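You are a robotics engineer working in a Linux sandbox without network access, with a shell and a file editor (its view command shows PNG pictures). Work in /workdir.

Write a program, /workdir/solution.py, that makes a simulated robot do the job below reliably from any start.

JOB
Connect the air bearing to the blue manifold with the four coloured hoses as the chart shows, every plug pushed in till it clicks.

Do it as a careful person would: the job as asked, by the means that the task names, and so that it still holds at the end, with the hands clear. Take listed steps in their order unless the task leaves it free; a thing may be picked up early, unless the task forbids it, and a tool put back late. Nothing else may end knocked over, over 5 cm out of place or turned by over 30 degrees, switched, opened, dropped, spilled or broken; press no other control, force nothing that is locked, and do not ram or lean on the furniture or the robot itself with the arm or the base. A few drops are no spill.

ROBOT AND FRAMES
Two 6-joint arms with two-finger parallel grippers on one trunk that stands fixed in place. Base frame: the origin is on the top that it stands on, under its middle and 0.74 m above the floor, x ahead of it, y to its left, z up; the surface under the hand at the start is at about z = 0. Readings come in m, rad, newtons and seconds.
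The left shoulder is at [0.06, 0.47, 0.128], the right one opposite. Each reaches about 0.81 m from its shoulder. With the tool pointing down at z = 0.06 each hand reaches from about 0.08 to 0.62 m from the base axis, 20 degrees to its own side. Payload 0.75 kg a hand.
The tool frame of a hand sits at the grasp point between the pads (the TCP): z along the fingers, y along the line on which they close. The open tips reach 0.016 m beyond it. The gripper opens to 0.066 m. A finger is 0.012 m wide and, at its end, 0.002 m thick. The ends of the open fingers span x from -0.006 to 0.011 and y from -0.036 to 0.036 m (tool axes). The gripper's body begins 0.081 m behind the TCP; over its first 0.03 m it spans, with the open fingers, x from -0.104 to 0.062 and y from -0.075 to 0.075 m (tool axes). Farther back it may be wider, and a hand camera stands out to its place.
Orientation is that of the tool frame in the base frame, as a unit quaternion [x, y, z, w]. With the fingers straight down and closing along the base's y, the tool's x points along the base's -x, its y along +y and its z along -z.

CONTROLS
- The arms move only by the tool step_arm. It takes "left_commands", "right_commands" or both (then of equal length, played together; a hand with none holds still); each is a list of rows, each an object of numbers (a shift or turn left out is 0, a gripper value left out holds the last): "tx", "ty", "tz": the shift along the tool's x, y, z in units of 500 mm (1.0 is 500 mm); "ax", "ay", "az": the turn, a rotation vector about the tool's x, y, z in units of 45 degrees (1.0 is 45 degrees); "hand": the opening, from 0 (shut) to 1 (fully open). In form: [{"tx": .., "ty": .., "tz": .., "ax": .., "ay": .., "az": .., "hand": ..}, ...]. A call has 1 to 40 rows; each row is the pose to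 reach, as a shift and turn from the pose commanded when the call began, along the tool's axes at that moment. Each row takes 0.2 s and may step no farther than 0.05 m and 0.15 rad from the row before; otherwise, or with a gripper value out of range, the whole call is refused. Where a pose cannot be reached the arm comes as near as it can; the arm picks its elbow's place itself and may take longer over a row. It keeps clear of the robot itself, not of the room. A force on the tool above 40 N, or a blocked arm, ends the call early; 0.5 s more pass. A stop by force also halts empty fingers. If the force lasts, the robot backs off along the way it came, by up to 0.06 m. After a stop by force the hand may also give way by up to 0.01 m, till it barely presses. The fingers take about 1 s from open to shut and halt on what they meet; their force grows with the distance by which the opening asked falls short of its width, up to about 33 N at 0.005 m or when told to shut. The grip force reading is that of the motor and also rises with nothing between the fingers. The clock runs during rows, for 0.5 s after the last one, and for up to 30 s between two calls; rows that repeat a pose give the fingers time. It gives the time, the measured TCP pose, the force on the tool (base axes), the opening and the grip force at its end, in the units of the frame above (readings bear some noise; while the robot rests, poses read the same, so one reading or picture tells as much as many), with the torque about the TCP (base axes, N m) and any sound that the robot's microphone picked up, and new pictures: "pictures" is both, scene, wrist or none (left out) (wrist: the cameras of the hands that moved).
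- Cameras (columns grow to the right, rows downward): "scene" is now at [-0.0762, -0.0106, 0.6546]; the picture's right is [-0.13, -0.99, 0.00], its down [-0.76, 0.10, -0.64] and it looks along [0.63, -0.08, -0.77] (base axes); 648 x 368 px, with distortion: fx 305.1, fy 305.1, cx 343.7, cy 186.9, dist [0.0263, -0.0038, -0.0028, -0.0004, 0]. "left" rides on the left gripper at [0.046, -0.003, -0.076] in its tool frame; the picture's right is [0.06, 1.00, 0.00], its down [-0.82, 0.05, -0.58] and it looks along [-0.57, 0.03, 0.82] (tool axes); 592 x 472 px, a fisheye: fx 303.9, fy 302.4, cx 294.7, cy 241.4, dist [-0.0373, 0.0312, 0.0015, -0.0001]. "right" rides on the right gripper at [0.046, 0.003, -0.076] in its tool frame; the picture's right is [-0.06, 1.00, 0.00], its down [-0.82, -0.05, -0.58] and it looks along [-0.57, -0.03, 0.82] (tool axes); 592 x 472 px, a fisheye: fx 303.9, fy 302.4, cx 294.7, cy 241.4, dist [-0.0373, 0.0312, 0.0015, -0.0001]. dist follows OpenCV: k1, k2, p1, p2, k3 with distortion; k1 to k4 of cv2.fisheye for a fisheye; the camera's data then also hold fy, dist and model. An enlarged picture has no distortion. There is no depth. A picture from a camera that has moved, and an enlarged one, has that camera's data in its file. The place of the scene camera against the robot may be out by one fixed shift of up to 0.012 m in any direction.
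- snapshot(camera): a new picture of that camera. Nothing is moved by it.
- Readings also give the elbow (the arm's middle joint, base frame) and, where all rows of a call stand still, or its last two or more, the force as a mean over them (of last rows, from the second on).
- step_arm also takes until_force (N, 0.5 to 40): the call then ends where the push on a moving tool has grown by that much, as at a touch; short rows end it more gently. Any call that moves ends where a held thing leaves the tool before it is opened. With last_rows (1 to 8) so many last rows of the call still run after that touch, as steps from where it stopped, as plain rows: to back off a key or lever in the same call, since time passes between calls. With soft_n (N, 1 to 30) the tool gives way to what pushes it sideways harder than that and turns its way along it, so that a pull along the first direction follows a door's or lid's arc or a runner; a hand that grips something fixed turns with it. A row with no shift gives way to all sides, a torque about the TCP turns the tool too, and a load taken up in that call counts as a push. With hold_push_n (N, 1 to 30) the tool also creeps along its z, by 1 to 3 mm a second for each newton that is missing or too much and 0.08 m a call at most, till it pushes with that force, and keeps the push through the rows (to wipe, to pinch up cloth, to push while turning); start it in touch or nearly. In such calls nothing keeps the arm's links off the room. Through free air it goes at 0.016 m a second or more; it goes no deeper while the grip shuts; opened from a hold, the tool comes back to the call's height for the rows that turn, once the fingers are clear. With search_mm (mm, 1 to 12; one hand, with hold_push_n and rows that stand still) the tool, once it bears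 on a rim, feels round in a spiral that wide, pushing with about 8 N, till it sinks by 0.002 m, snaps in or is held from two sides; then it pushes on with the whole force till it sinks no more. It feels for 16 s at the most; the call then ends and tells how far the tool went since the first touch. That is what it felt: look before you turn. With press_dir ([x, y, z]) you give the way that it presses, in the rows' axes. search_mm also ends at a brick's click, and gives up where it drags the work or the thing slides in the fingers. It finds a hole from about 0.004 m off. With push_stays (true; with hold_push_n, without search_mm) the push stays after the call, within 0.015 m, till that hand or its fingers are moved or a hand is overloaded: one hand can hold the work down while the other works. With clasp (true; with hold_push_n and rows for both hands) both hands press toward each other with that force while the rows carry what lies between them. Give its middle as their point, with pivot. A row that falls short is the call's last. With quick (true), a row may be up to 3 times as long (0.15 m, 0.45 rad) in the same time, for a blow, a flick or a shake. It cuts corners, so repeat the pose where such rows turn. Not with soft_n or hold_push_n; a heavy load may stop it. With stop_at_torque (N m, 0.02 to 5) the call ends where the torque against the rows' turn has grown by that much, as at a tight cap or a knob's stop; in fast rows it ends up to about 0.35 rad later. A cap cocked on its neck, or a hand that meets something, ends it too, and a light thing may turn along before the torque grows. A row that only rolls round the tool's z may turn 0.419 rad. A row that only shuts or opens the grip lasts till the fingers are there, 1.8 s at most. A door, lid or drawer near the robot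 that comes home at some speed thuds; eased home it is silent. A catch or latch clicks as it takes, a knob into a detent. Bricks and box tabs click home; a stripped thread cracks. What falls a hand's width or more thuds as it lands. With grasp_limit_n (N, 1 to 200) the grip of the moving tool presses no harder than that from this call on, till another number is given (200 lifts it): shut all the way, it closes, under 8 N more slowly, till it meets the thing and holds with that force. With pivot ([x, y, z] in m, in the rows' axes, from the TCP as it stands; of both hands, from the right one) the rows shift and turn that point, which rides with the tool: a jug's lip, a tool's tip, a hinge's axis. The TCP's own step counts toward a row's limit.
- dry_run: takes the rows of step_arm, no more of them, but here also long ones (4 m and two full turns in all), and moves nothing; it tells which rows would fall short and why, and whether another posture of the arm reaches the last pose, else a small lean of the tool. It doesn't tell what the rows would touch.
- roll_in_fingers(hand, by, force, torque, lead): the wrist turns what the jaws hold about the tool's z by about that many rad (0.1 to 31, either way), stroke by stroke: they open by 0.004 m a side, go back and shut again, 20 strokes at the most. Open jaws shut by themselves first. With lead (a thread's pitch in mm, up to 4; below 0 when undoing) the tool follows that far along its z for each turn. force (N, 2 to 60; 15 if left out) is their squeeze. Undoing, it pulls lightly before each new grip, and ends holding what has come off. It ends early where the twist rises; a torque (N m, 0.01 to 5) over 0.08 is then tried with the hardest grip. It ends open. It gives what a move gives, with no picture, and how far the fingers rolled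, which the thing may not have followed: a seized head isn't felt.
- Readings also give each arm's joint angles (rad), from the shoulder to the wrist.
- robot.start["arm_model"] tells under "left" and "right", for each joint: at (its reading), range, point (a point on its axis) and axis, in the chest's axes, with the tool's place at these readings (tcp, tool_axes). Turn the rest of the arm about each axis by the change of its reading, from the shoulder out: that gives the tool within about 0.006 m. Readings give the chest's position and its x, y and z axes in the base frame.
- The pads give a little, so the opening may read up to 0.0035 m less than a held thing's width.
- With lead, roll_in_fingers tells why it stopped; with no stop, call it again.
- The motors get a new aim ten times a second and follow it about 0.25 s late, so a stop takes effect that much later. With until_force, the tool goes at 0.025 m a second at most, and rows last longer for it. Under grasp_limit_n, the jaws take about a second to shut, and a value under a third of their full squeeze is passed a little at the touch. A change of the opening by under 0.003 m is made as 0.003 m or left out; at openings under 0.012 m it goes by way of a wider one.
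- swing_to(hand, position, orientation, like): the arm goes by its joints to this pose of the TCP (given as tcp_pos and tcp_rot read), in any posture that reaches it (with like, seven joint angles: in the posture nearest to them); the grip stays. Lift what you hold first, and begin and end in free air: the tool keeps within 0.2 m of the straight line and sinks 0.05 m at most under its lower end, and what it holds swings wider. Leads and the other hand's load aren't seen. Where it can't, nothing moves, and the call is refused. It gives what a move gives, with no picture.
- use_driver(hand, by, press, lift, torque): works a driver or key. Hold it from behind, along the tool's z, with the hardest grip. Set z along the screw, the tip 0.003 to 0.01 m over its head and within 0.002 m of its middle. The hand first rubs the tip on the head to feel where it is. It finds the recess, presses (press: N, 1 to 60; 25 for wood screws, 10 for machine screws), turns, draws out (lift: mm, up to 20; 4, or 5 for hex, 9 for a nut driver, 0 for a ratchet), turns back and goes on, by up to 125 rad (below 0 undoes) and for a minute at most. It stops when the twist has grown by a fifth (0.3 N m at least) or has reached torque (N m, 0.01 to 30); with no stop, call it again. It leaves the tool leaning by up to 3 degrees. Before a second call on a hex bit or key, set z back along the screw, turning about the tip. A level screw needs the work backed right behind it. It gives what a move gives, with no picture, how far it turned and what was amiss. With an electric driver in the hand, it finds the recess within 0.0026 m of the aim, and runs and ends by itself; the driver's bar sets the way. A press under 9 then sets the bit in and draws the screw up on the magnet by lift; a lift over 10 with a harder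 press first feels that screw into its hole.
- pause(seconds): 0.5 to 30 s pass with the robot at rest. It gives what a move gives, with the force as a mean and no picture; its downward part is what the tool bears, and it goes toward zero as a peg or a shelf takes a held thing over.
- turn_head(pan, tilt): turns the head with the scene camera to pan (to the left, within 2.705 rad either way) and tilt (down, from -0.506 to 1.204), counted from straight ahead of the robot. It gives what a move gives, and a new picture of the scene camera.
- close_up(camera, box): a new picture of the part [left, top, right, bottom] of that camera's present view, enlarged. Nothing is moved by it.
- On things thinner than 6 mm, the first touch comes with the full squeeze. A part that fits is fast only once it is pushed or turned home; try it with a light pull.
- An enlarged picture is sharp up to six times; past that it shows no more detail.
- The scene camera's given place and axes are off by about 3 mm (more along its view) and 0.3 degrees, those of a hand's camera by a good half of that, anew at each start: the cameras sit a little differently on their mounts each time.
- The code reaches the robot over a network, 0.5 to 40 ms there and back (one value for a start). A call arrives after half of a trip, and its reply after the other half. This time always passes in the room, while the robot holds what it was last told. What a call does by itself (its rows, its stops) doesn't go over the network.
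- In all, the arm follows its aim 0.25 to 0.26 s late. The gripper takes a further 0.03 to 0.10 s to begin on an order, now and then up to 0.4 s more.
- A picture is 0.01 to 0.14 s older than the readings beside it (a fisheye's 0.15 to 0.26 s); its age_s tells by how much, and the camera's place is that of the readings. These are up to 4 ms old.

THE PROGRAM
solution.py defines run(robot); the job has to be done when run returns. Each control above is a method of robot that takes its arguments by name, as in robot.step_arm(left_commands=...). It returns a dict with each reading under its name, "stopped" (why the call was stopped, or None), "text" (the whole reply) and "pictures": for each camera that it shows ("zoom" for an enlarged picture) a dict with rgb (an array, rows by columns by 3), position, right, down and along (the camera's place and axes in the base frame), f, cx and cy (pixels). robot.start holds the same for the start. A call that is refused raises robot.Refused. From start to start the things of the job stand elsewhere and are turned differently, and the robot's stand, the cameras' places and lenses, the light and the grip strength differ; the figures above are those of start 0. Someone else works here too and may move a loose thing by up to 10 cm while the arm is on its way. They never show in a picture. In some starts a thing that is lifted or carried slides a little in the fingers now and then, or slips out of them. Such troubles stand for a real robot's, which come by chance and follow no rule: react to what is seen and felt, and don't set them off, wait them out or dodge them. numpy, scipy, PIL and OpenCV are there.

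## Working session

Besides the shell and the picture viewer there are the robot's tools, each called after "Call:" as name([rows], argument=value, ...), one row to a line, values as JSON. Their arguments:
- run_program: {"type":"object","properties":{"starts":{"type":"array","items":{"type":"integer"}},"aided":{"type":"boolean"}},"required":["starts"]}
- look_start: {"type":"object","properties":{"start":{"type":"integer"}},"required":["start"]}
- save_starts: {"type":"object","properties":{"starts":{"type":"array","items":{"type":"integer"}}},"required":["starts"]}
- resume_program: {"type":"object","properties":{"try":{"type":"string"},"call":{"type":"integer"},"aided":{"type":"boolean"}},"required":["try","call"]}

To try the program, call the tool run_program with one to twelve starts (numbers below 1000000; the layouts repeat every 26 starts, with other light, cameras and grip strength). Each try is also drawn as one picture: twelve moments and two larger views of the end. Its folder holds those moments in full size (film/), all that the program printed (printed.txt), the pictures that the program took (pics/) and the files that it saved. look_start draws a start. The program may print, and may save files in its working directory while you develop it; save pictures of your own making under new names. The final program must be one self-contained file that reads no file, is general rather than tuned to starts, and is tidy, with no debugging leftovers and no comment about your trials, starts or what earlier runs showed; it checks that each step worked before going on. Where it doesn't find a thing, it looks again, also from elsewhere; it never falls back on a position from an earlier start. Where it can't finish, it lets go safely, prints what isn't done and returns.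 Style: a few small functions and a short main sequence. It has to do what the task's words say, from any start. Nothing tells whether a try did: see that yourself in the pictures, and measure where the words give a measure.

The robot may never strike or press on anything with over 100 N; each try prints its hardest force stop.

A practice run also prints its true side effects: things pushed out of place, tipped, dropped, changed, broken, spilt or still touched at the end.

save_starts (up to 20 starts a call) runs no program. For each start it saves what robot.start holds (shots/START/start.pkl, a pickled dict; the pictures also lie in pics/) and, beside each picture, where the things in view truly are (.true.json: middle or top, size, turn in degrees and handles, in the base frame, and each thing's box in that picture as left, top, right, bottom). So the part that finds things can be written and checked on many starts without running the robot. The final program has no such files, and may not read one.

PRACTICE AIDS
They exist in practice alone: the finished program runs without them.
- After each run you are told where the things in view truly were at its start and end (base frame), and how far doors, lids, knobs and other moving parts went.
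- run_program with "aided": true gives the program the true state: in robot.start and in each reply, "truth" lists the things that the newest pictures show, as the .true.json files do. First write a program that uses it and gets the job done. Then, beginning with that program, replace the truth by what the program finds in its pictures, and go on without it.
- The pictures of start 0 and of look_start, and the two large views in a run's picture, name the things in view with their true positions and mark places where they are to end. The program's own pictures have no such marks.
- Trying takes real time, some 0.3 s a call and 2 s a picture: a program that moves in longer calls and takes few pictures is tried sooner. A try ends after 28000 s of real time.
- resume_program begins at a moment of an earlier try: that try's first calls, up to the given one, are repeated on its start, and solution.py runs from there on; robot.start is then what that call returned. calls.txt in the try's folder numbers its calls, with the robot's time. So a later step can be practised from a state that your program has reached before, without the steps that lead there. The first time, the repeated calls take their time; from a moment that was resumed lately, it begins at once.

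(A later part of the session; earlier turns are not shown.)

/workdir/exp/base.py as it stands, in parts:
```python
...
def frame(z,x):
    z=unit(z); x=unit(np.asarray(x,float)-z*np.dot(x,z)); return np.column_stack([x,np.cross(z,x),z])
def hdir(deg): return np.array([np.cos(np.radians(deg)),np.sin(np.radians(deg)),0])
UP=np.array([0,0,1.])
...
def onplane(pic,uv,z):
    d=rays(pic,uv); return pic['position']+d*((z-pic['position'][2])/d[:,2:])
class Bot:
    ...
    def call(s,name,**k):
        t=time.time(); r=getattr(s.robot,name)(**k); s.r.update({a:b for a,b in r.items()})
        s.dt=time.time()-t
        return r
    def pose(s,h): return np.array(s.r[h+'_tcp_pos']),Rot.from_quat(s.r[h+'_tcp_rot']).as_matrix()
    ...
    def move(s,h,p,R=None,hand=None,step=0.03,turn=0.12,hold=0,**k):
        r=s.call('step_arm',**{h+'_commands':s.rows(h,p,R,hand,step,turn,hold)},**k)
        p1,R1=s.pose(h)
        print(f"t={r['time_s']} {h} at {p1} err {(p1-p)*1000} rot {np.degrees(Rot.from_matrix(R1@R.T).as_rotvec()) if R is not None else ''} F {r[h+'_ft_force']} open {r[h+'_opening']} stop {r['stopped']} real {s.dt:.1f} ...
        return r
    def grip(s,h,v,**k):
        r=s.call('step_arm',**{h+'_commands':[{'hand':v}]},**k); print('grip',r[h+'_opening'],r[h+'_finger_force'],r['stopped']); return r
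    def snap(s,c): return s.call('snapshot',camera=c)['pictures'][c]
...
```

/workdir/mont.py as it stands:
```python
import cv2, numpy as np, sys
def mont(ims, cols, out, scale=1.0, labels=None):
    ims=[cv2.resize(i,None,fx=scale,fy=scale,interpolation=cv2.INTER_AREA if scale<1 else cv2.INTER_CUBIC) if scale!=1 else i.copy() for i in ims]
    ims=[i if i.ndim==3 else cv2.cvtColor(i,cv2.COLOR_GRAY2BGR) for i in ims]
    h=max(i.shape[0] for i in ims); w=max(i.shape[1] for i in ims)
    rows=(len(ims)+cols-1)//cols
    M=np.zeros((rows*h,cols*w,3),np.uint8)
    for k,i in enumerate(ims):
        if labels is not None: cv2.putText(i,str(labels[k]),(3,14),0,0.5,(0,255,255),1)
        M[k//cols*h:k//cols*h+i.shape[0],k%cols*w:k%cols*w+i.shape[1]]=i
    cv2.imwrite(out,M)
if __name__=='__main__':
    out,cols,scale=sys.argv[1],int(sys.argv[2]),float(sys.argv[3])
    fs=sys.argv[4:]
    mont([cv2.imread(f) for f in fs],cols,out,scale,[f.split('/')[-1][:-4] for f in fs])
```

Call:
run_program(starts=[3], aided=true)

```text
start 3: the program ran to its end; ended at 30 s after 27 calls; force stops 0; side effects: ab red b is still touched; picture: runs/005_start3/film.png
truly, at the start (base frame, m): blue test hose middle [0.378, 0.299, 0.004]; blue hose plug middle [0.334, 0.213, 0.008], turned 160.0 degrees; blue hose plug middle [0.398, 0.204, 0.008], turned 171.0 degrees; yellow test hose middle [0.287, -0.353, 0.004]; yellow hose plug middle [0.256, -0.262, 0.008], turned 177.0 degrees; yellow hose plug middle [0.32, -0.262, 0.008], turned 4.0 degrees; red test hose middle [0.182, 0.305, 0.004]; red hose plug middle [0.203, 0.21, 0.008], turned 33.0 degrees; red hose plug middle [0.257, 0.244, 0.008], turned -150.0 degrees; green test hose middle [0.416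, -0.349, 0.004]; green hose plug middle [0.367, -0.266, 0.008], turned -173.0 degrees; green hose plug middle [0.43, -0.254, 0.008], turned -176.0 degrees; hose chart middle [0.58, 0.006, 0.133], turned -85.0 degrees
truly, at the end (base frame, m): blue test hose middle [0.378, 0.299, 0.004]; blue hose plug middle [0.334, 0.213, 0.008], turned 160.0 degrees; blue hose plug middle [0.398, 0.204, 0.008], turned 171.0 degrees; yellow test hose middle [0.287, -0.353, 0.004]; yellow hose plug middle [0.256, -0.262, 0.008], turned 177.0 degrees; yellow hose plug middle [0.32, -0.262, 0.008], turned 4.0 degrees; red test hose middle [0.231, 0.19, 0.25]; red hose plug middle [0.206, 0.16, 0.107], turned -177.0 degrees; red hose plug middle [0.281, 0.11, 0.344], turned 97.0 degrees; green test hose middle [0.416, -0.349, 0.004]; green hose plug middle [0.367, -0.266, 0.008], turned -173.0 degrees; green hose plug middle [0.43, -0.254, 0.008], turned -176.0 degrees; hose chart middle [0.58, 0.006, 0.133], turned -85.0 degrees
[-3.6, 6.5, -6.1]
left_moment: [-0.17, -0.22, 0.06]
left_opening: 0.0659
left_finger_force: 0.1
left_joint angles: [1.073, 0.443, 0.0, 0.806, 0.002, 1.909, 1.068]
left_elbow: [0.1471, 0.3089, 0.3731]
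right_tcp_pos: [0.3036, -0.3991, 0.2958]
right_tcp_rot: [-0.171, 0.985, -0.001, -0.006]
right_ft_force: [8.1, 3.1, 4.8]
right_moment: [0.02, -0.33, -0.02]
right_opening: 0.0659
right_finger_force: 0.0
right_joint angles: [0.284, -0.318, 0.0, 1.674, 0.0, 1.798, -0.061]
right_elbow: [0.0247, -0.4799, 0.4319]
chest position: [0.0, 0.0, 0.1279]
chest axes: [[1.0, 0.0, 0.0], [0.0, 1.0, 0.0], [0.0, 0.0, 1.0]]
head pan, tilt: [-0.162, 0.972]
t=6.6 left at [0.2497 0.0001 0.2011] err [-0.3  0.1  1.1] rot [ 0.1031 -0.3925 -0.1006] F [3.2, -4.8, 2.7] open 0.0659 stop None real 2.2
t=9.6 left at [ 0.2542 -0.0009  0.2934] err [ 4.2 -0.9 -6.6] rot [0.7619 0.4029 0.2753] F [5.8, -9.7, -1.0] open 0.0659 stop None real 1.5
[0.257 0.244 0.008] [ 0.5   -0.866  0.   ]
t=13.4 left at [0.2556 0.2418 0.1329] err [-1.4 -2.2  4.9] rot [-1.7942 -0.8162 -0.2572] F [-0.6, -0.6, 2.5] open 0.0659 stop None real 3.2
t=14.9 left at [0.255  0.2448 0.0593] err [-2.   0.8  1.3] rot [-0.0266  0.4122  0.155 ] F [-0.2, -0.5, 4.0] open 0.04 stop None real 1.9
t=16.7 left at [0.2586 0.242  0.0194] err [ 1.6 -2.  -0.6] rot [ 0.0992 -0.0573 -0.1006] F [-1.2, -0.2, 3.6] open 0.04 stop None real 2.2
grip 0.0146 32.7 None
t=19.3 left at [0.2539 0.2482 0.1203] err [-3.1  4.2 -7.7] rot [ 1.3968  1.045  -0.1006] F [1.2, -1.8, -6.0] open 0.0146 stop None real 3.0
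t=22.2 left at [0.2795 0.1066 0.3558] err [-0.5  6.6 -4.2] rot [-0.8861 -1.0764  0.2543] F [-1.3, 3.1, -1.2] open 0.0146 stop None real 5.6
[('red test hose', [0.23, 0.189, 0.25], None), ('red hose plug', [0.205, 0.157, 0.108], 19), ('red hose plug', [0.281, 0.11, 0.344], 91)]
[('red test hose', [0.231, 0.19, 0.25], None), ('red hose plug', [0.206, 0.16, 0.107], 18), ('red hose plug', [0.281, 0.11, 0.344], 91)]
[('red test hose', [0.231, 0.19, 0.25], None), ('red hose plug', [0.206, 0.16, 0.107], 18), ('red hose plug', [0.281, 0.11, 0.344], 91)]
[('red test hose', [0.231, 0.19, 0.25], None), ('red hose plug', [0.206, 0.16, 0.107], 18), ('red hose plug', [0.281, 0.11, 0.344], 91)]
[('red test hose', [0.231, 0.19, 0.25], None), ('red hose plug', [0.206, 0.16, 0.107], 18), ('red hose plug', [0.281, 0.11, 0.344], 91)]
[('red test hose', [0.231, 0.19, 0.25], None), ('red hose plug', [0.206, 0.16, 0.107], 18), ('red hose plug', [0.281, 0.11, 0.344], 91)]
```

```bash
cd /workdir; ls runs/005_start3/pics/*.png | xargs -n1 basename | tr '\n' ' '; python3 mont.py tmp/a.png 3 1 $(ls runs/005_start3/pics/*.png | grep -v 000_ | head -16 | tail -15)
```

```text
000_left.png 000_right.png 000_scene.png 002_scene.png 004_zoom.png 007_zoom.png 008_left.png 009_left.png 011_zoom.png 012_left.png 013_zoom.png 014_left.png 015_zoom.png 016_left.png 016_scene.png 017_left.png 017_scene.png 018_zoom.png 020_zoom.png 022_zoom.png 024_zoom.png 027_zoom.png 029_zoom.png 
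```

View /workdir/tmp/a.png

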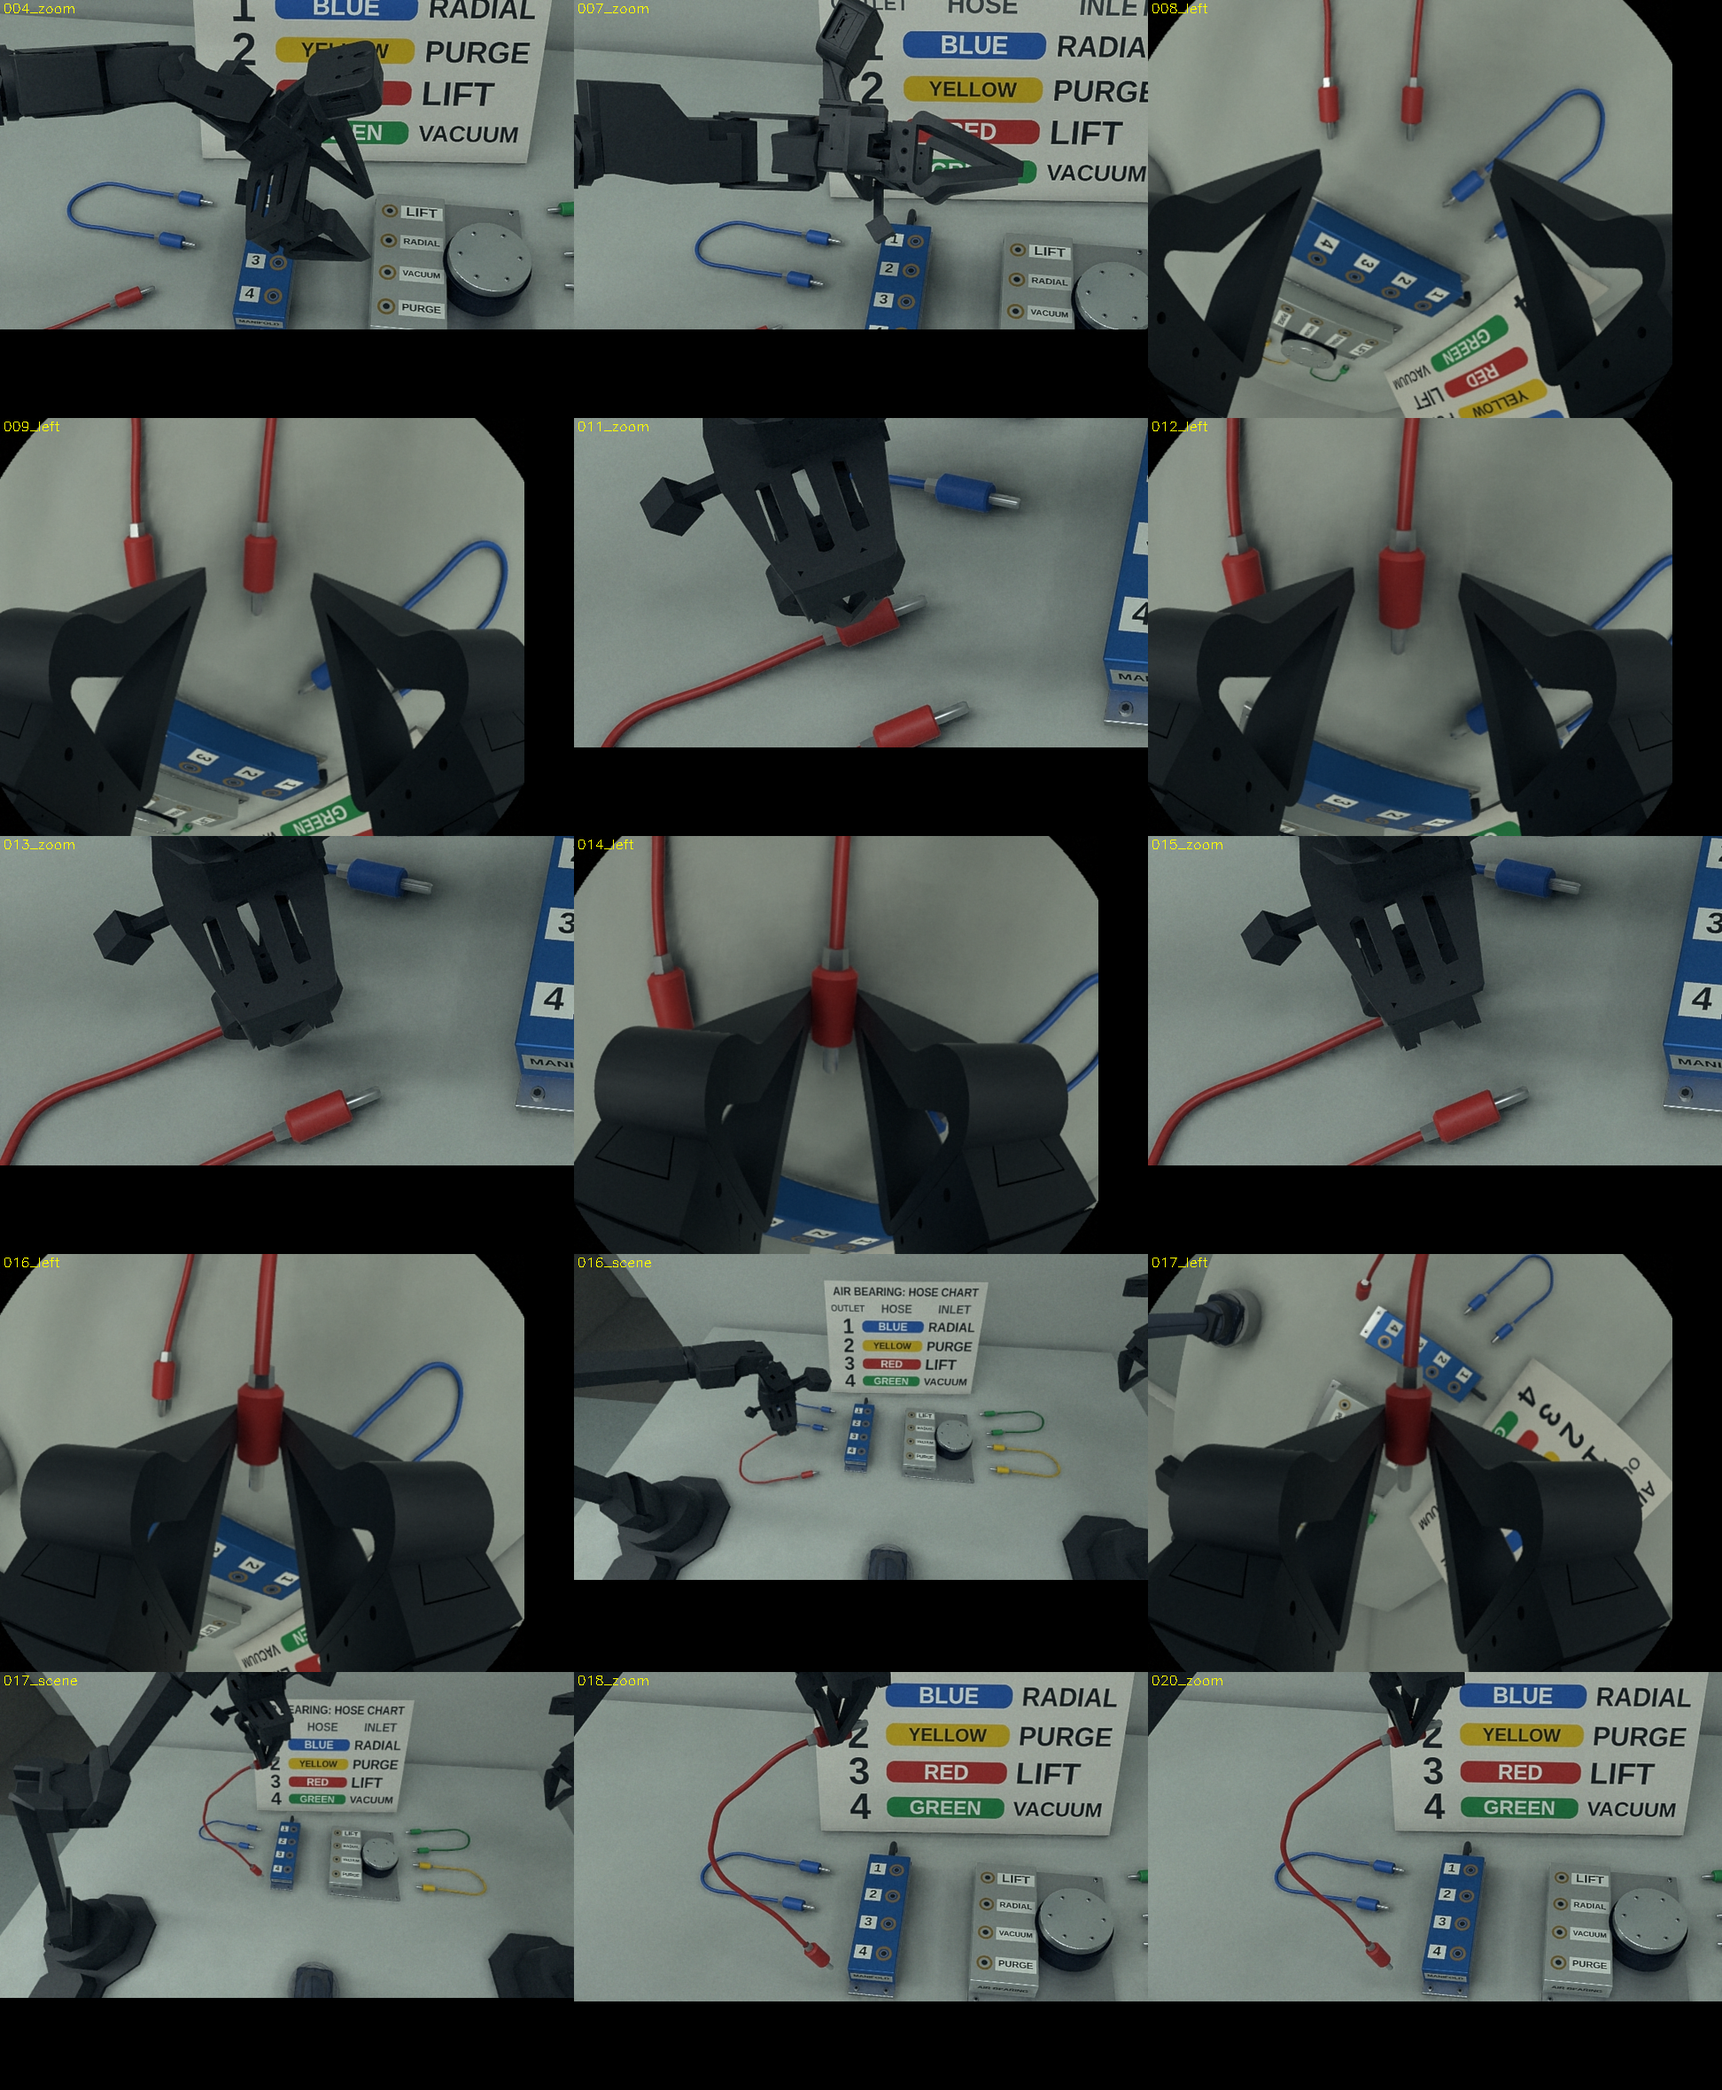

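```bash
cd /workdir; cat > lp.py <<'E'
import json, cv2, numpy as np
exec(open('/workdir/exp/base.py').read())
def load(f):
    p=json.load(open(f.replace('.png','.json')))
    p={k:(np.array(v) if isinstance(v,list) else v) for k,v in p.items()}
    p['rgb']=cv2.imread(f)[:,:,::-1].copy(); return p
E
python3 -c "
from lp import *
p=load('runs/004_start0/pics/001_zoom.png')
im=cv2.resize(p['rgb'][:,:,::-1],None,fx=2.5,fy=2.5,interpolation=cv2.INTER_CUBIC)
im=np.clip(im*1.5,0,255).astype(np.uint8)
cv2.imwrite('tmp/a.png',im)
rgb=cv2.GaussianBlur(p['rgb'].astype(np.float32),(0,0),1)
m=((rgb[...,0]-rgb[...,2])>15)&(rgb[...,1]>rgb[...,2]+8)
n,l,st,c=cv2.connectedComponentsWithStats(m.astype(np.uint8))
C=[]
for i in range(1,n):
    if st[i,4]>40: 
        ys,xs=np.nonzero(l==i); e=cv2.fitEllipse(cv2.convexHull(np.c_[xs,ys].astype(np.float32))); print(st[i],e); C.append(e[0])
C=np.array(C)
for h in [0.025,0.03,0.035,0.04]:
    P=onplane(p,C,h); A=P[C[:,0]<200];B=P[(C[:,0]>200)&(C[:,0]<400)]
    print(h,np.linalg.norm(np.diff(A,axis=0),axis=1),np.linalg.norm(np.diff(B,axis=0),axis=1),np.linalg.norm(A-B,axis=1))
print(A,B)
"
```

```text
[299  68  29  24 345] ((313.0696716308594, 79.10890197753906), (23.730789184570312, 28.687393188476562), 85.49864196777344)
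[121  87  28  22 184] ((134.43280029296875, 97.0882339477539), (21.132673263549805, 27.48434066772461), 75.44356536865234)
[305 118  30  26 385] ((319.5017395019531, 130.21478271484375), (25.30851936340332, 29.999948501586914), 86.24684143066406)
[121 138  28  24 217] ((134.478759765625, 149.46847534179688), (22.874691009521484, 28.410755157470703), 72.94221496582031)
[311 172  32  27 425] ((326.4889221191406, 184.997802734375), (27.206283569335938, 31.255577087402344), 87.83409118652344)
[120 194  30  25 243] ((134.665771484375, 205.74456787109375), (24.54828453063965, 29.920408248901367), 68.73995971679688)
[318 230  33  29 450] ((334.0008239746094, 244.0950927734375), (29.07491683959961, 32.046974182128906), 88.95792388916016)
[120 253  31  28 277] ((134.8157196044922, 266.4636535644531), (26.45195770263672, 31.2825984954834), 64.42760467529297)
0.025 [0.0431 0.0431 0.0431] [0.0431 0.043  0.0431] [0.123  0.1229 0.1229 0.1228]
0.03 [0.0428 0.0427 0.0427] [0.0428 0.0427 0.0428] [0.122  0.122  0.1219 0.1219]
0.035 [0.0424 0.0424 0.0424] [0.0425 0.0424 0.0424] [0.121  0.121  0.1209 0.1209]
0.04 [0.0421 0.042  0.0421] [0.0421 0.042  0.0421] [0.12   0.12   0.1199 0.1199]
[[0.3875 0.08   0.04  ]
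 [0.3454 0.08   0.04  ]
 [0.3034 0.08   0.04  ]
 [0.2613 0.08   0.04  ]] [[ 0.3875 -0.0401  0.04  ]
 [ 0.3454 -0.04    0.04  ]
 [ 0.3033 -0.04    0.04  ]
 [ 0.2613 -0.0399  0.04  ]]
```

View /workdir/tmp/a.png

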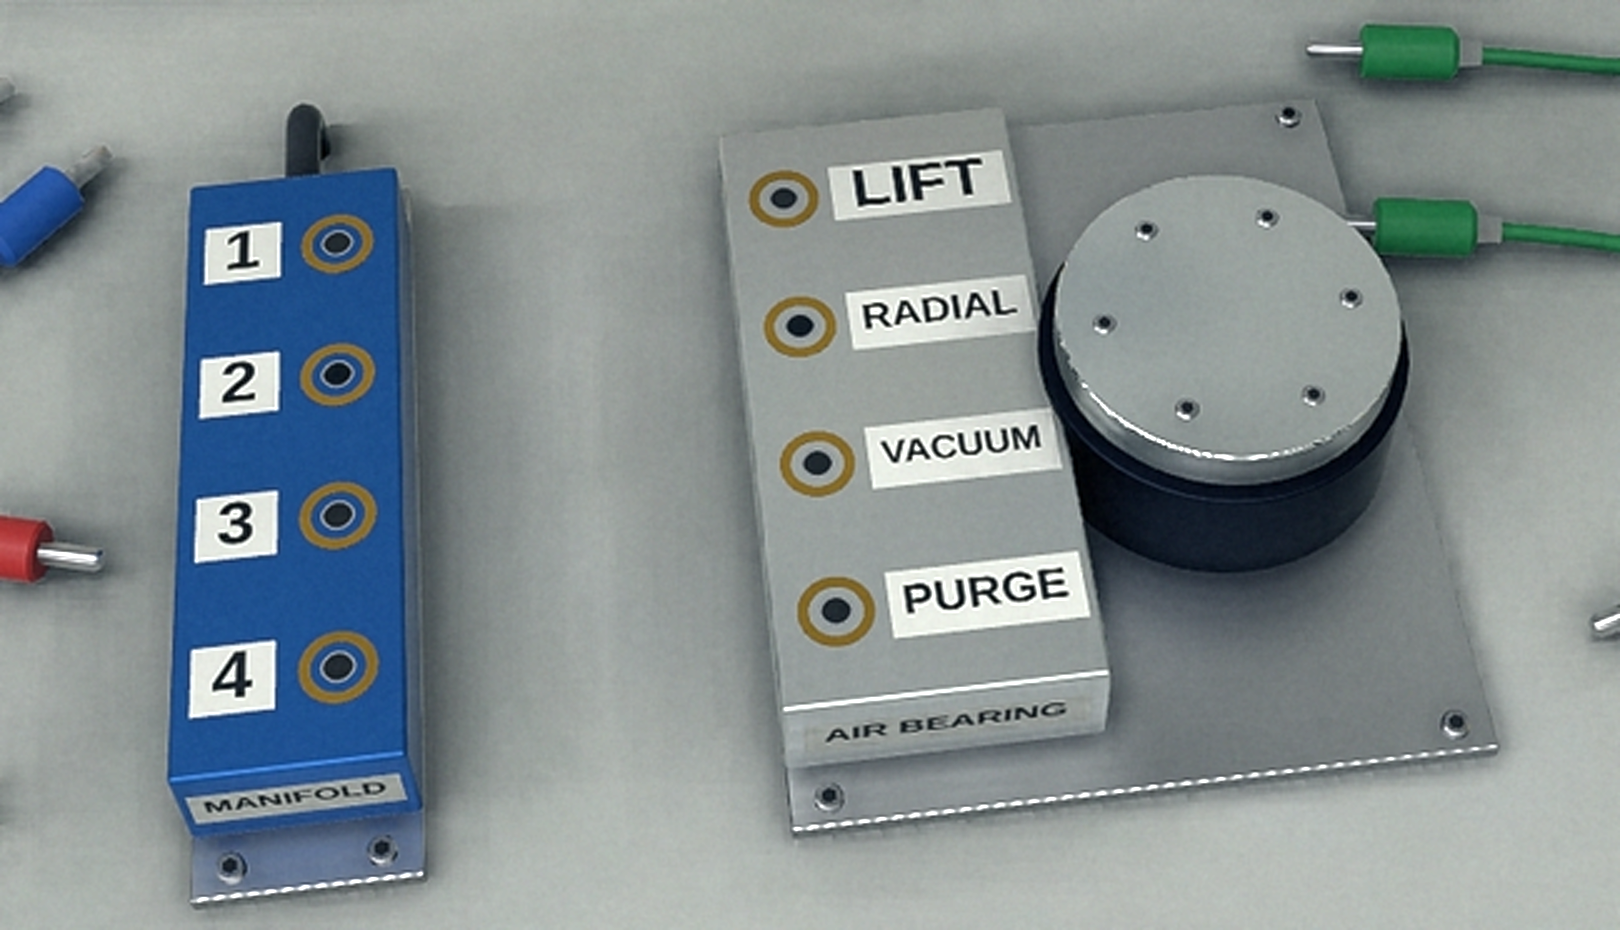

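```bash
cd /workdir; head -18 runs/005_start3/calls.txt | tr '\n' ';'; python3 -c "
from lp import *
p=load('runs/004_start0/pics/001_zoom.png')
for h in [0.05,0.06,0.07,0.08]: print(onplane(p,np.array([[1228,318],[1055,322],[1402,318],[1040,335],[1410,350]])/2.5,h).round(4).tolist())
print(onplane(p,np.array([[722,138],[1002,110],[784,708],[1108,672],[190,185],[397,170],[170,778],[404,752]])/2.5,0.04))
print(onplane(p,np.array([[793,830],[1497,745],[1315,100],[192,903],[424,877],[305,105]])/2.5,0.003))
"
cat > exp/e2.py <<'E'
def red(b): return [(t['centre'],t.get('tilt'),t.get('yaw')) for t in b.r['truth'] if 'red hose plug' in t['name']]
def tool(az,al): 
    d=hdir(az); a=np.radians(al); return frame(d*np.sin(a)-UP*np.cos(a),-d*np.cos(a)-UP*np.sin(a))
def run(robot):
    b=Bot(robot)
    r=b.call('turn_head',pan=0.0,tilt=0.8); sc=r['pictures']['scene']
    b.move('left',[0.26,0.0,0.48],tool(-60,90),pictures='scene'); print(red(b))
    b.call('pause',seconds=1.5); b.snap('scene'); print(red(b))
    B=np.array(min(red(b),key=lambda t:t[0][2])[0])
    R=tool(60,45)
    b.move('right',B-R[:,2]*0.08,R,pictures='both',hold=3); print(red(b))
    b.move('right',B-R[:,2]*0.04,R,pictures='both',hold=3,step=0.01); print(red(b))
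    b.move('right',B-R[:,2]*0.006,R,pictures='both',hold=3,step=0.01); print(red(b))
    b.grip('right',0,pictures='both'); print(red(b))
E
cat exp/base.py exp/e2.py > solution.py
```

```text
1 1.4 s swing_to;2 2.6 s turn_head;3 6.6 s step_arm;4 6.6 s close_up;5 9.6 s step_arm;6 9.6 s close_up;7 13.4 s step_arm;8 14.9 s step_arm;9 15.0 s close_up;10 16.7 s step_arm;11 16.8 s close_up;12 17.9 s step_arm;13 18.0 s close_up;14 19.3 s step_arm;15 22.2 s step_arm;16 22.2 s close_up;17 23.5 s pause;18 23.5 s close_up;[[0.3269, -0.1495, 0.05], [0.3313, -0.1051, 0.05], [0.3213, -0.194, 0.05], [0.3278, -0.1006, 0.05], [0.3114, -0.1936, 0.05]]
[[0.3203, -0.1472, 0.06], [0.3246, -0.1035, 0.06], [0.3147, -0.191, 0.06], [0.3211, -0.0991, 0.06], [0.305, -0.1906, 0.06]]
[[0.3136, -0.1449, 0.07], [0.3178, -0.102, 0.07], [0.3082, -0.1879, 0.07], [0.3145, -0.0976, 0.07], [0.2986, -0.1876, 0.07]]
[[0.3069, -0.1426, 0.08], [0.3111, -0.1004, 0.08], [0.3016, -0.1849, 0.08], [0.3078, -0.0961, 0.08], [0.2922, -0.1846, 0.08]]
[[ 0.4101 -0.0256  0.04  ]
 [ 0.4102 -0.1036  0.04  ]
 [ 0.237  -0.025   0.04  ]
 [ 0.2366 -0.1028  0.04  ]
 [ 0.412   0.1193  0.04  ]
 [ 0.4101  0.0634  0.04  ]
 [ 0.2372  0.1186  0.04  ]
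 [ 0.237   0.0645  0.04  ]]
[[ 0.2232 -0.0247  0.003 ]
 [ 0.2236 -0.2008  0.003 ]
 [ 0.4316 -0.2015  0.003 ]
 [ 0.2228  0.12    0.003 ]
 [ 0.2224  0.0648  0.003 ]
 [ 0.4671  0.0944  0.003 ]]
```

Call:
resume_program(try="005_start3", call=15, aided=true)

```text
start 3: the program ran to its end; ended at 38 s after 8 calls; force stops 0; side effects: ab red a is still touched; ab red b is still touched; picture: runs/006_start3/film.png
truly, at the start (base frame, m): blue test hose middle [0.378, 0.299, 0.004]; blue hose plug middle [0.334, 0.213, 0.008], turned 160.0 degrees; blue hose plug middle [0.398, 0.204, 0.008], turned 171.0 degrees; yellow test hose middle [0.287, -0.353, 0.004]; yellow hose plug middle [0.256, -0.262, 0.008], turned 177.0 degrees; yellow hose plug middle [0.32, -0.262, 0.008], turned 4.0 degrees; red test hose middle [0.182, 0.305, 0.004]; red hose plug middle [0.203, 0.21, 0.008], turned 33.0 degrees; red hose plug middle [0.257, 0.244, 0.008], turned -150.0 degrees; green test hose middle [0.416, -0.349, 0.004]; green hose plug middle [0.367, -0.266, 0.008], turned -173.0 degrees; green hose plug middle [0.43, -0.254, 0.008], turned -176.0 degrees; hose chart middle [0.58, 0.006, 0.133], turned -85.0 degrees
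truly, at the end (base frame, m): blue test hose middle [0.378, 0.299, 0.004]; blue hose plug middle [0.334, 0.213, 0.008], turned 160.0 degrees; blue hose plug middle [0.398, 0.204, 0.008], turned 171.0 degrees; yellow test hose middle [0.287, -0.353, 0.004]; yellow hose plug middle [0.256, -0.262, 0.008], turned 177.0 degrees; yellow hose plug middle [0.32, -0.262, 0.008], turned 4.0 degrees; red test hose middle [0.281, -0.004, 0.32]; red hose plug middle [0.248, -0.033, 0.17], turned 123.0 degrees; red hose plug middle [0.275, -0.006, 0.477], turned 121.0 degrees; green hose plug middle [0.367, -0.266, 0.008], turned -173.0 degrees; green hose plug middle [0.43, -0.254, 0.008], turned -176.0 degrees; hose chart middle [0.58, 0.006, 0.133], turned -85.0 degrees
t=26.5 left at [0.2611 0.0003 0.48  ] err [1.1 0.3 0. ] rot [0.0543 0.9043 0.1987] F [1.4, -6.6, 4.2] open 0.0146 stop None real 4.3
[([0.253, -0.071, 0.175], 26, 133.0), ([0.276, -0.006, 0.477], 177, 121.0)]
[([0.247, -0.038, 0.17], 20, 123.0), ([0.276, -0.006, 0.478], 178, 121.0)]
t=32.1 right at [ 0.2164 -0.0898  0.2291] err [-2.3157 -2.8102  2.5315] rot [-0.3844 -0.5225  0.1923] F [-0.6, 0.1, 4.8] open 0.0659 stop None real 4.8
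[([0.245, -0.033, 0.169], 19, 122.0), ([0.275, -0.006, 0.477], 178, 121.0)]
t=34.3 right at [ 0.2302 -0.065   0.1927] err [-2.6579 -2.5051 -5.5843] rot [-0.9135  0.007   0.3634] F [-3.2, -8.9, -1.4] open 0.0659 stop None real 2.8
[([0.245, -0.033, 0.169], 19, 121.0), ([0.275, -0.006, 0.477], 178, 121.0)]
t=36.3 right at [ 0.2455 -0.0403  0.1738] err [ 0.6213  1.3742 -0.4426] rot [ 0.4036  0.0339 -0.1062] F [-3.0, -8.4, 0.0] open 0.0659 stop None real 2.6
[([0.245, -0.032, 0.168], 19, 121.0), ([0.275, -0.006, 0.477], 178, 121.0)]
grip 0.0147 31.7 None
[([0.248, -0.033, 0.17], 19, 123.0), ([0.275, -0.006, 0.477], 178, 121.0)]
```

```bash
cd /workdir; ls runs/006_start3/pics/*.png | xargs -n1 basename | tr '\n' ' '; python3 mont.py tmp/a.png 3 0.85 $(ls runs/006_start3/pics/*.png | tail -9)
```

```text
019_left.png 019_scene.png 020_scene.png 021_scene.png 023_scene.png 024_right.png 024_scene.png 025_right.png 025_scene.png 026_right.png 026_scene.png 027_right.png 027_scene.png 
```

View /workdir/tmp/a.png

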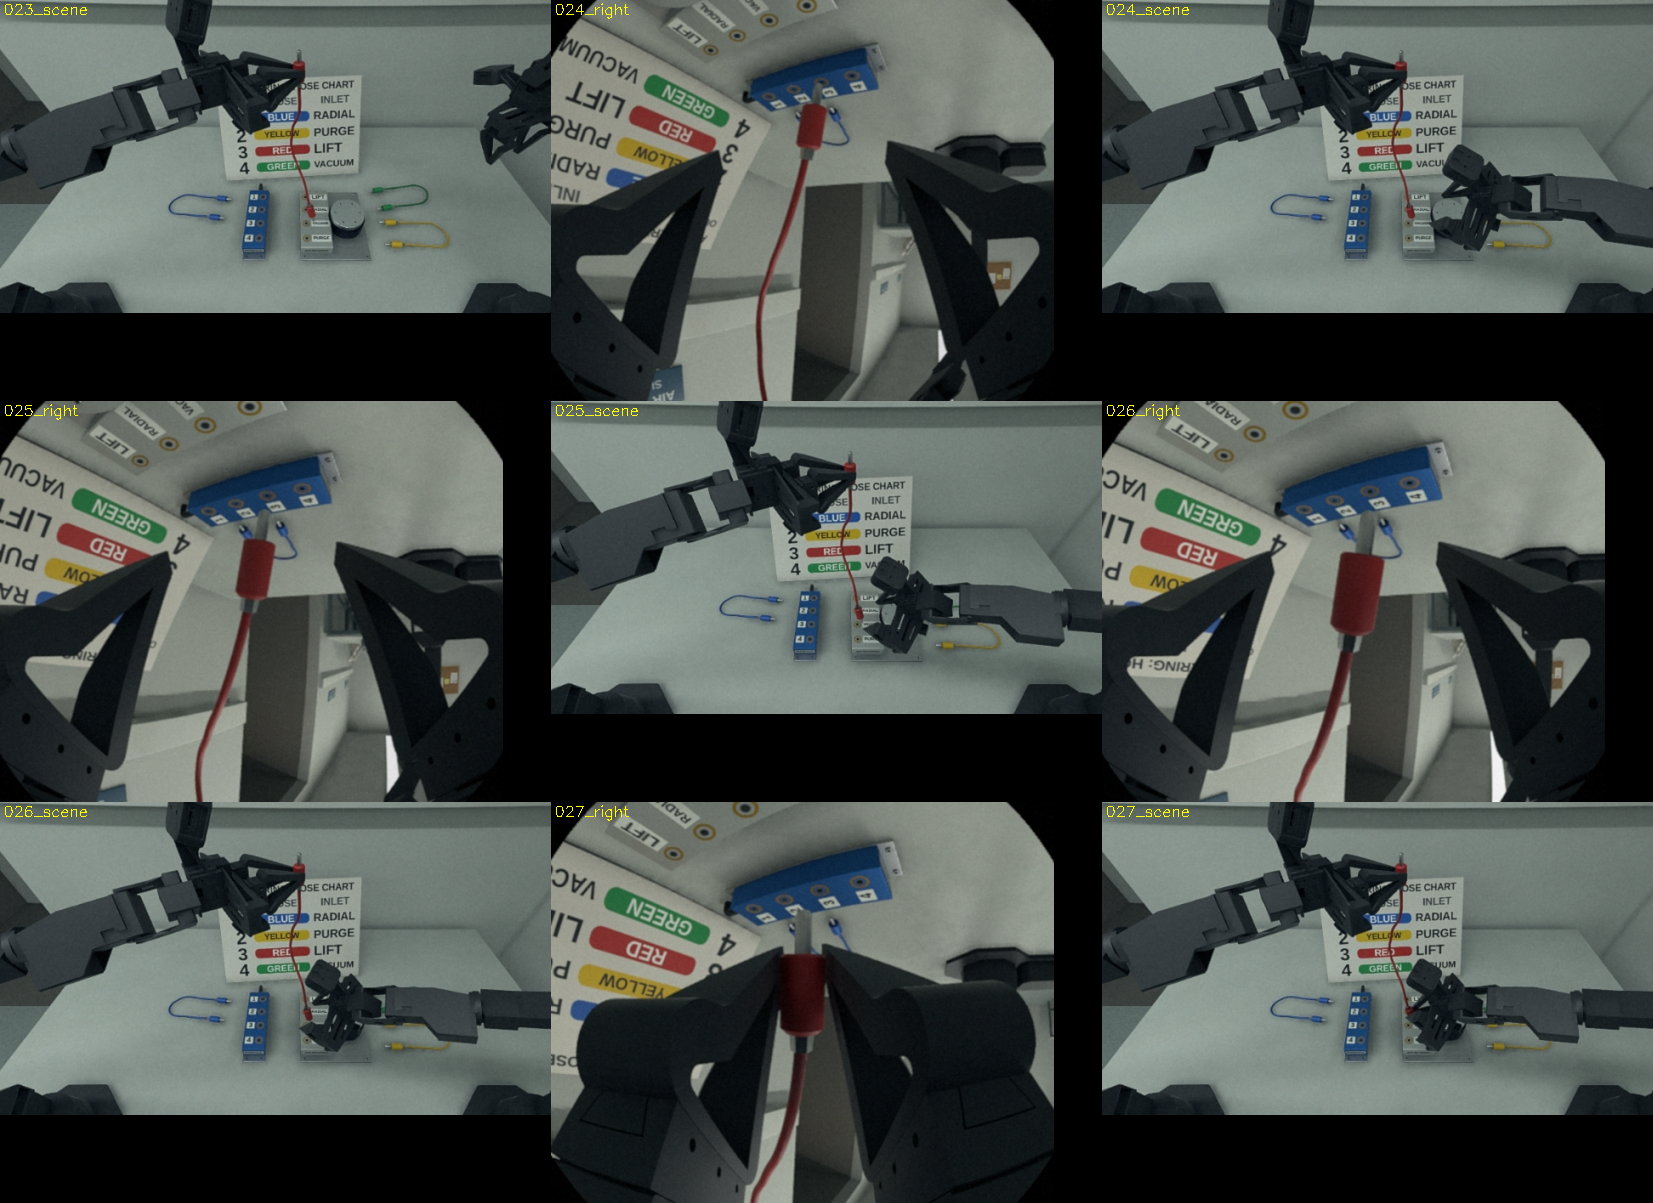

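```bash
cd /workdir; cat >> exp/base.py <<'E'
def tool(az,al): 
    d=hdir(az); a=np.radians(al); return frame(d*np.sin(a)-UP*np.cos(a),-d*np.cos(a)-UP*np.sin(a))
def red(b,c='red'): return [(t['centre'],t.get('tilt'),t.get('yaw')) for t in b.r['truth'] if c+' hose plug' in t['name']]
E
cat > exp/e3.py <<'E'
def run(robot):
    b=Bot(robot)
    T=robot.start['truth']
    r=b.call('swing_to',hand='right',position=[0.3,-0.4,0.3],orientation=Rot.from_matrix(frame(-UP,hdir(200))).as_quat().tolist())
    r=b.call('turn_head',pan=0.0,tilt=0.85); sc=r['pictures']['scene']
    pl=[t for t in T if t['name']=='red hose plug']
    c=np.array(pl[0]['centre']); a=hdir(pl[0]['yaw']+90); 
    hose=np.array([t for t in T if t['name']=='red test hose'][0]['centre'])
    if a@(c-hose)<0: a=-a
    R=frame(-UP,-a)
    b.move('left',c+[0,0,0.12],R,hold=2)
    b.move('left',c+[0,0,0.05],R,hand=0.6,hold=2)
    b.move('left',c+[0,0,0.012],R,hand=0.6,step=0.01,hold=2)
    b.grip('left',0)
    b.move('left',c+[0,0,0.3],R)
    RL=tool(-30,90)
    b.move('left',[0.26,0.0,0.5],RL,pictures='scene'); print(red(b))
    b.call('pause',seconds=2); b.snap('scene'); print(red(b))
    B=np.array(min(red(b),key=lambda t:t[0][2])[0])
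    R=tool(60,62)
    b.move('right',B-R[:,2]*0.08,R,pictures='both',hold=3); print(red(b))
    b.move('right',B-R[:,2]*0.04,R,hold=3,step=0.01); print(red(b))
    b.move('right',B-R[:,2]*0.008+[0,0,0.004],R,pictures='both',hold=3,step=0.01); print(red(b))
    b.grip('right',0,pictures='both'); print(red(b))
    b.call('close_up',camera='right',box=[200,80,400,280])
    pB=b.pose('right')[0]
    # roll the holder over
    d=hdir(60); pA=b.pose('left')[0]
    for ang,off,up in [(45,0.09,0.25),(90,0.13,0.17),(130,0.13,0.07),(165,0.11,0.0)]:
        b.move('left',pB+d*off+UP*up,RL@Rot.from_rotvec([0,0,-np.radians(ang)]).as_matrix(),pictures='scene'); print(red(b),b.r['left_joint angles'])
    b.grip('left',1)
    p,R=b.pose('left'); b.move('left',p-R[:,2]*0.08,R,pictures='both'); print(red(b))
    b.move('right',pB+[0,-0.05,0.05],tool(80,55),pictures='both');b.call('pause',seconds=2); b.snap('scene'); print(red(b))
E
cat exp/base.py exp/e3.py > solution.py
```

```text
(no output)
```

Call:
run_program(starts=[3], aided=true)

```text
start 3: the program ran to its end; ended at 39 s after 24 calls; force stops 0; side effects: none; picture: runs/007_start3/film.png
truly, at the start (base frame, m): blue test hose middle [0.378, 0.299, 0.004]; blue hose plug middle [0.334, 0.213, 0.008], turned 160.0 degrees; blue hose plug middle [0.398, 0.204, 0.008], turned 171.0 degrees; yellow test hose middle [0.287, -0.353, 0.004]; yellow hose plug middle [0.256, -0.262, 0.008], turned 177.0 degrees; yellow hose plug middle [0.32, -0.262, 0.008], turned 4.0 degrees; red test hose middle [0.182, 0.305, 0.004]; red hose plug middle [0.203, 0.21, 0.008], turned 33.0 degrees; red hose plug middle [0.257, 0.244, 0.008], turned -150.0 degrees; green test hose middle [0.416, -0.349, 0.004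]; green hose plug middle [0.367, -0.266, 0.008], turned -173.0 degrees; green hose plug middle [0.43, -0.254, 0.008], turned -176.0 degrees; hose chart middle [0.58, 0.006, 0.133], turned -85.0 degrees
truly, at the end (base frame, m): blue test hose middle [0.378, 0.299, 0.004]; blue hose plug middle [0.334, 0.213, 0.008], turned 160.0 degrees; blue hose plug middle [0.398, 0.204, 0.008], turned 171.0 degrees; yellow test hose middle [0.287, -0.353, 0.004]; yellow hose plug middle [0.256, -0.262, 0.008], turned 177.0 degrees; yellow hose plug middle [0.32, -0.262, 0.008], turned 4.0 degrees; red test hose middle [0.307, 0.013, 0.043]; red hose plug middle [0.306, 0.108, 0.045], turned 43.0 degrees; red hose plug middle [0.359, 0.092, 0.045], turned 68.0 degrees; green hose plug middle [0.367, -0.266, 0.008], turned -173.0 degrees; hose chart middle [0.58, 0.006, 0.133], turned -85.0 degrees
 open 0.0146 stop None real 4.0
[([0.277, -0.001, 0.496], 179, 150.0), ([0.31, 0.008, 0.186], 19, 145.0)]
[([0.277, -0.001, 0.498], 179, 150.0), ([0.301, 0.021, 0.189], 19, 149.0)]
t=22.2 right at [ 0.2656 -0.0449  0.227 ] err [-0.0821 -4.7276  0.4423] rot [-0.6077 -0.7094 -0.25  ] F [-2.8, -4.6, 1.7] open 0.0659 stop None real 5.0
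[([0.277, -0.001, 0.498], 179, 150.0), ([0.3, 0.022, 0.189], 19, 149.0)]
t=24.4 right at [ 0.2809 -0.0085  0.2045] err [-2.441   1.0862 -3.2789] rot [-0.2664 -0.2402  0.2793] F [-3.8, -8.6, 1.6] open 0.0659 stop None real 1.9
[([0.277, -0.001, 0.498], 179, 150.0), ([0.3, 0.026, 0.189], 19, 149.0)]
t=26.2 right at [0.297  0.0158 0.197 ] err [-0.4682  0.9172  0.2442] rot [0.1211 0.3466 0.1043] F [-4.4, -8.8, 1.9] open 0.0659 stop None real 3.5
[([0.277, -0.001, 0.498], 179, 150.0), ([0.312, 0.054, 0.185], 18, 156.0)]
grip 0.0 25.1 None
[([0.277, -0.001, 0.498], 179, 150.0), ([0.316, 0.062, 0.191], 21, 156.0)]
t=29.7 left at [0.3438 0.0894 0.4457] err [ 0.7    -5.2423 -2.7   ] rot [0.3408 0.3601 0.0053] F [3.4, -9.0, 4.0] open 0.0146 stop None real 3.3
[([0.363, 0.093, 0.447], 134, 151.0), ([0.331, 0.057, 0.164], 15, 157.0)] [1.196, -0.188, 0.0, 1.716, -1.503, 0.674, 2.274]
t=31.3 left at [0.3577 0.1157 0.397 ] err [ -5.4    -13.5833  28.6   ] rot [14.0609 -7.4551 -0.0636] F [3.5, -10.2, 2.1] open 0.0146 stop None real 2.8
[([0.378, 0.121, 0.398], 105, 152.0), ([0.346, 0.06, 0.151], 17, 155.0)] [1.114, -0.244, 0.0, 1.93, -1.724, 0.595, 3.054]
t=32.0 left at [0.3575 0.1159 0.3966] err [ -5.6    -13.3833 128.2   ] rot [ 48.4696 -27.3514  -0.392 ] F [3.9, -9.6, 1.2] open 0.0146 stop None real 1.8
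[([0.377, 0.121, 0.397], 105, 152.0), ([0.349, 0.06, 0.15], 17, 154.0)] [1.114, -0.246, 0.0, 1.932, -1.721, 0.595, 3.056]
t=32.8 left at [0.3575 0.1162 0.3961] err [  4.4      4.2372 197.7   ] rot [ 78.0172 -44.3916  -0.8316] F [3.3, -9.0, 1.5] open 0.0146 stop None real 1.6
[([0.377, 0.121, 0.396], 104, 152.0), ([0.349, 0.059, 0.15], 18, 154.0)] [1.114, -0.246, 0.0, 1.932, -1.714, 0.593, 3.065]
grip 0.0659 0.1 None
t=35.7 left at [0.2879 0.1575 0.4014] err [-0.5238  0.9385  4.2945] rot [-0.2896 -0.4436 -0.1379] F [3.7, -8.3, 2.2] open 0.0659 stop None real 2.1
[([0.306, 0.108, 0.045], 94, 43.0), ([0.359, 0.092, 0.045], 92, 68.0)]
t=36.5 right at [0.299  0.0151 0.1953] err [  0.9  48.4 -53.1] rot [  6.0614  -1.8816 -19.3705] F [-0.7, 2.5, -0.8] open 0.0 stop None real 1.5
[([0.306, 0.108, 0.045], 94, 43.0), ([0.359, 0.092, 0.045], 92, 68.0)]
```

```bash
cd /workdir; ls runs/007_start3/pics/*.png | xargs -n1 basename | tr '\n' ' '; P=runs/007_start3/pics; python3 mont.py tmp/a.png 3 0.8 $(ls $P/*.png | grep -v 000_ | sed -n '4,9p')
```

```text
000_left.png 000_right.png 000_scene.png 002_scene.png 009_scene.png 011_scene.png 012_right.png 012_scene.png 014_right.png 014_scene.png 015_right.png 015_scene.png 016_zoom.png 017_scene.png 018_scene.png 019_scene.png 020_scene.png 022_left.png 022_scene.png 023_right.png 023_scene.png 025_scene.png 
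```

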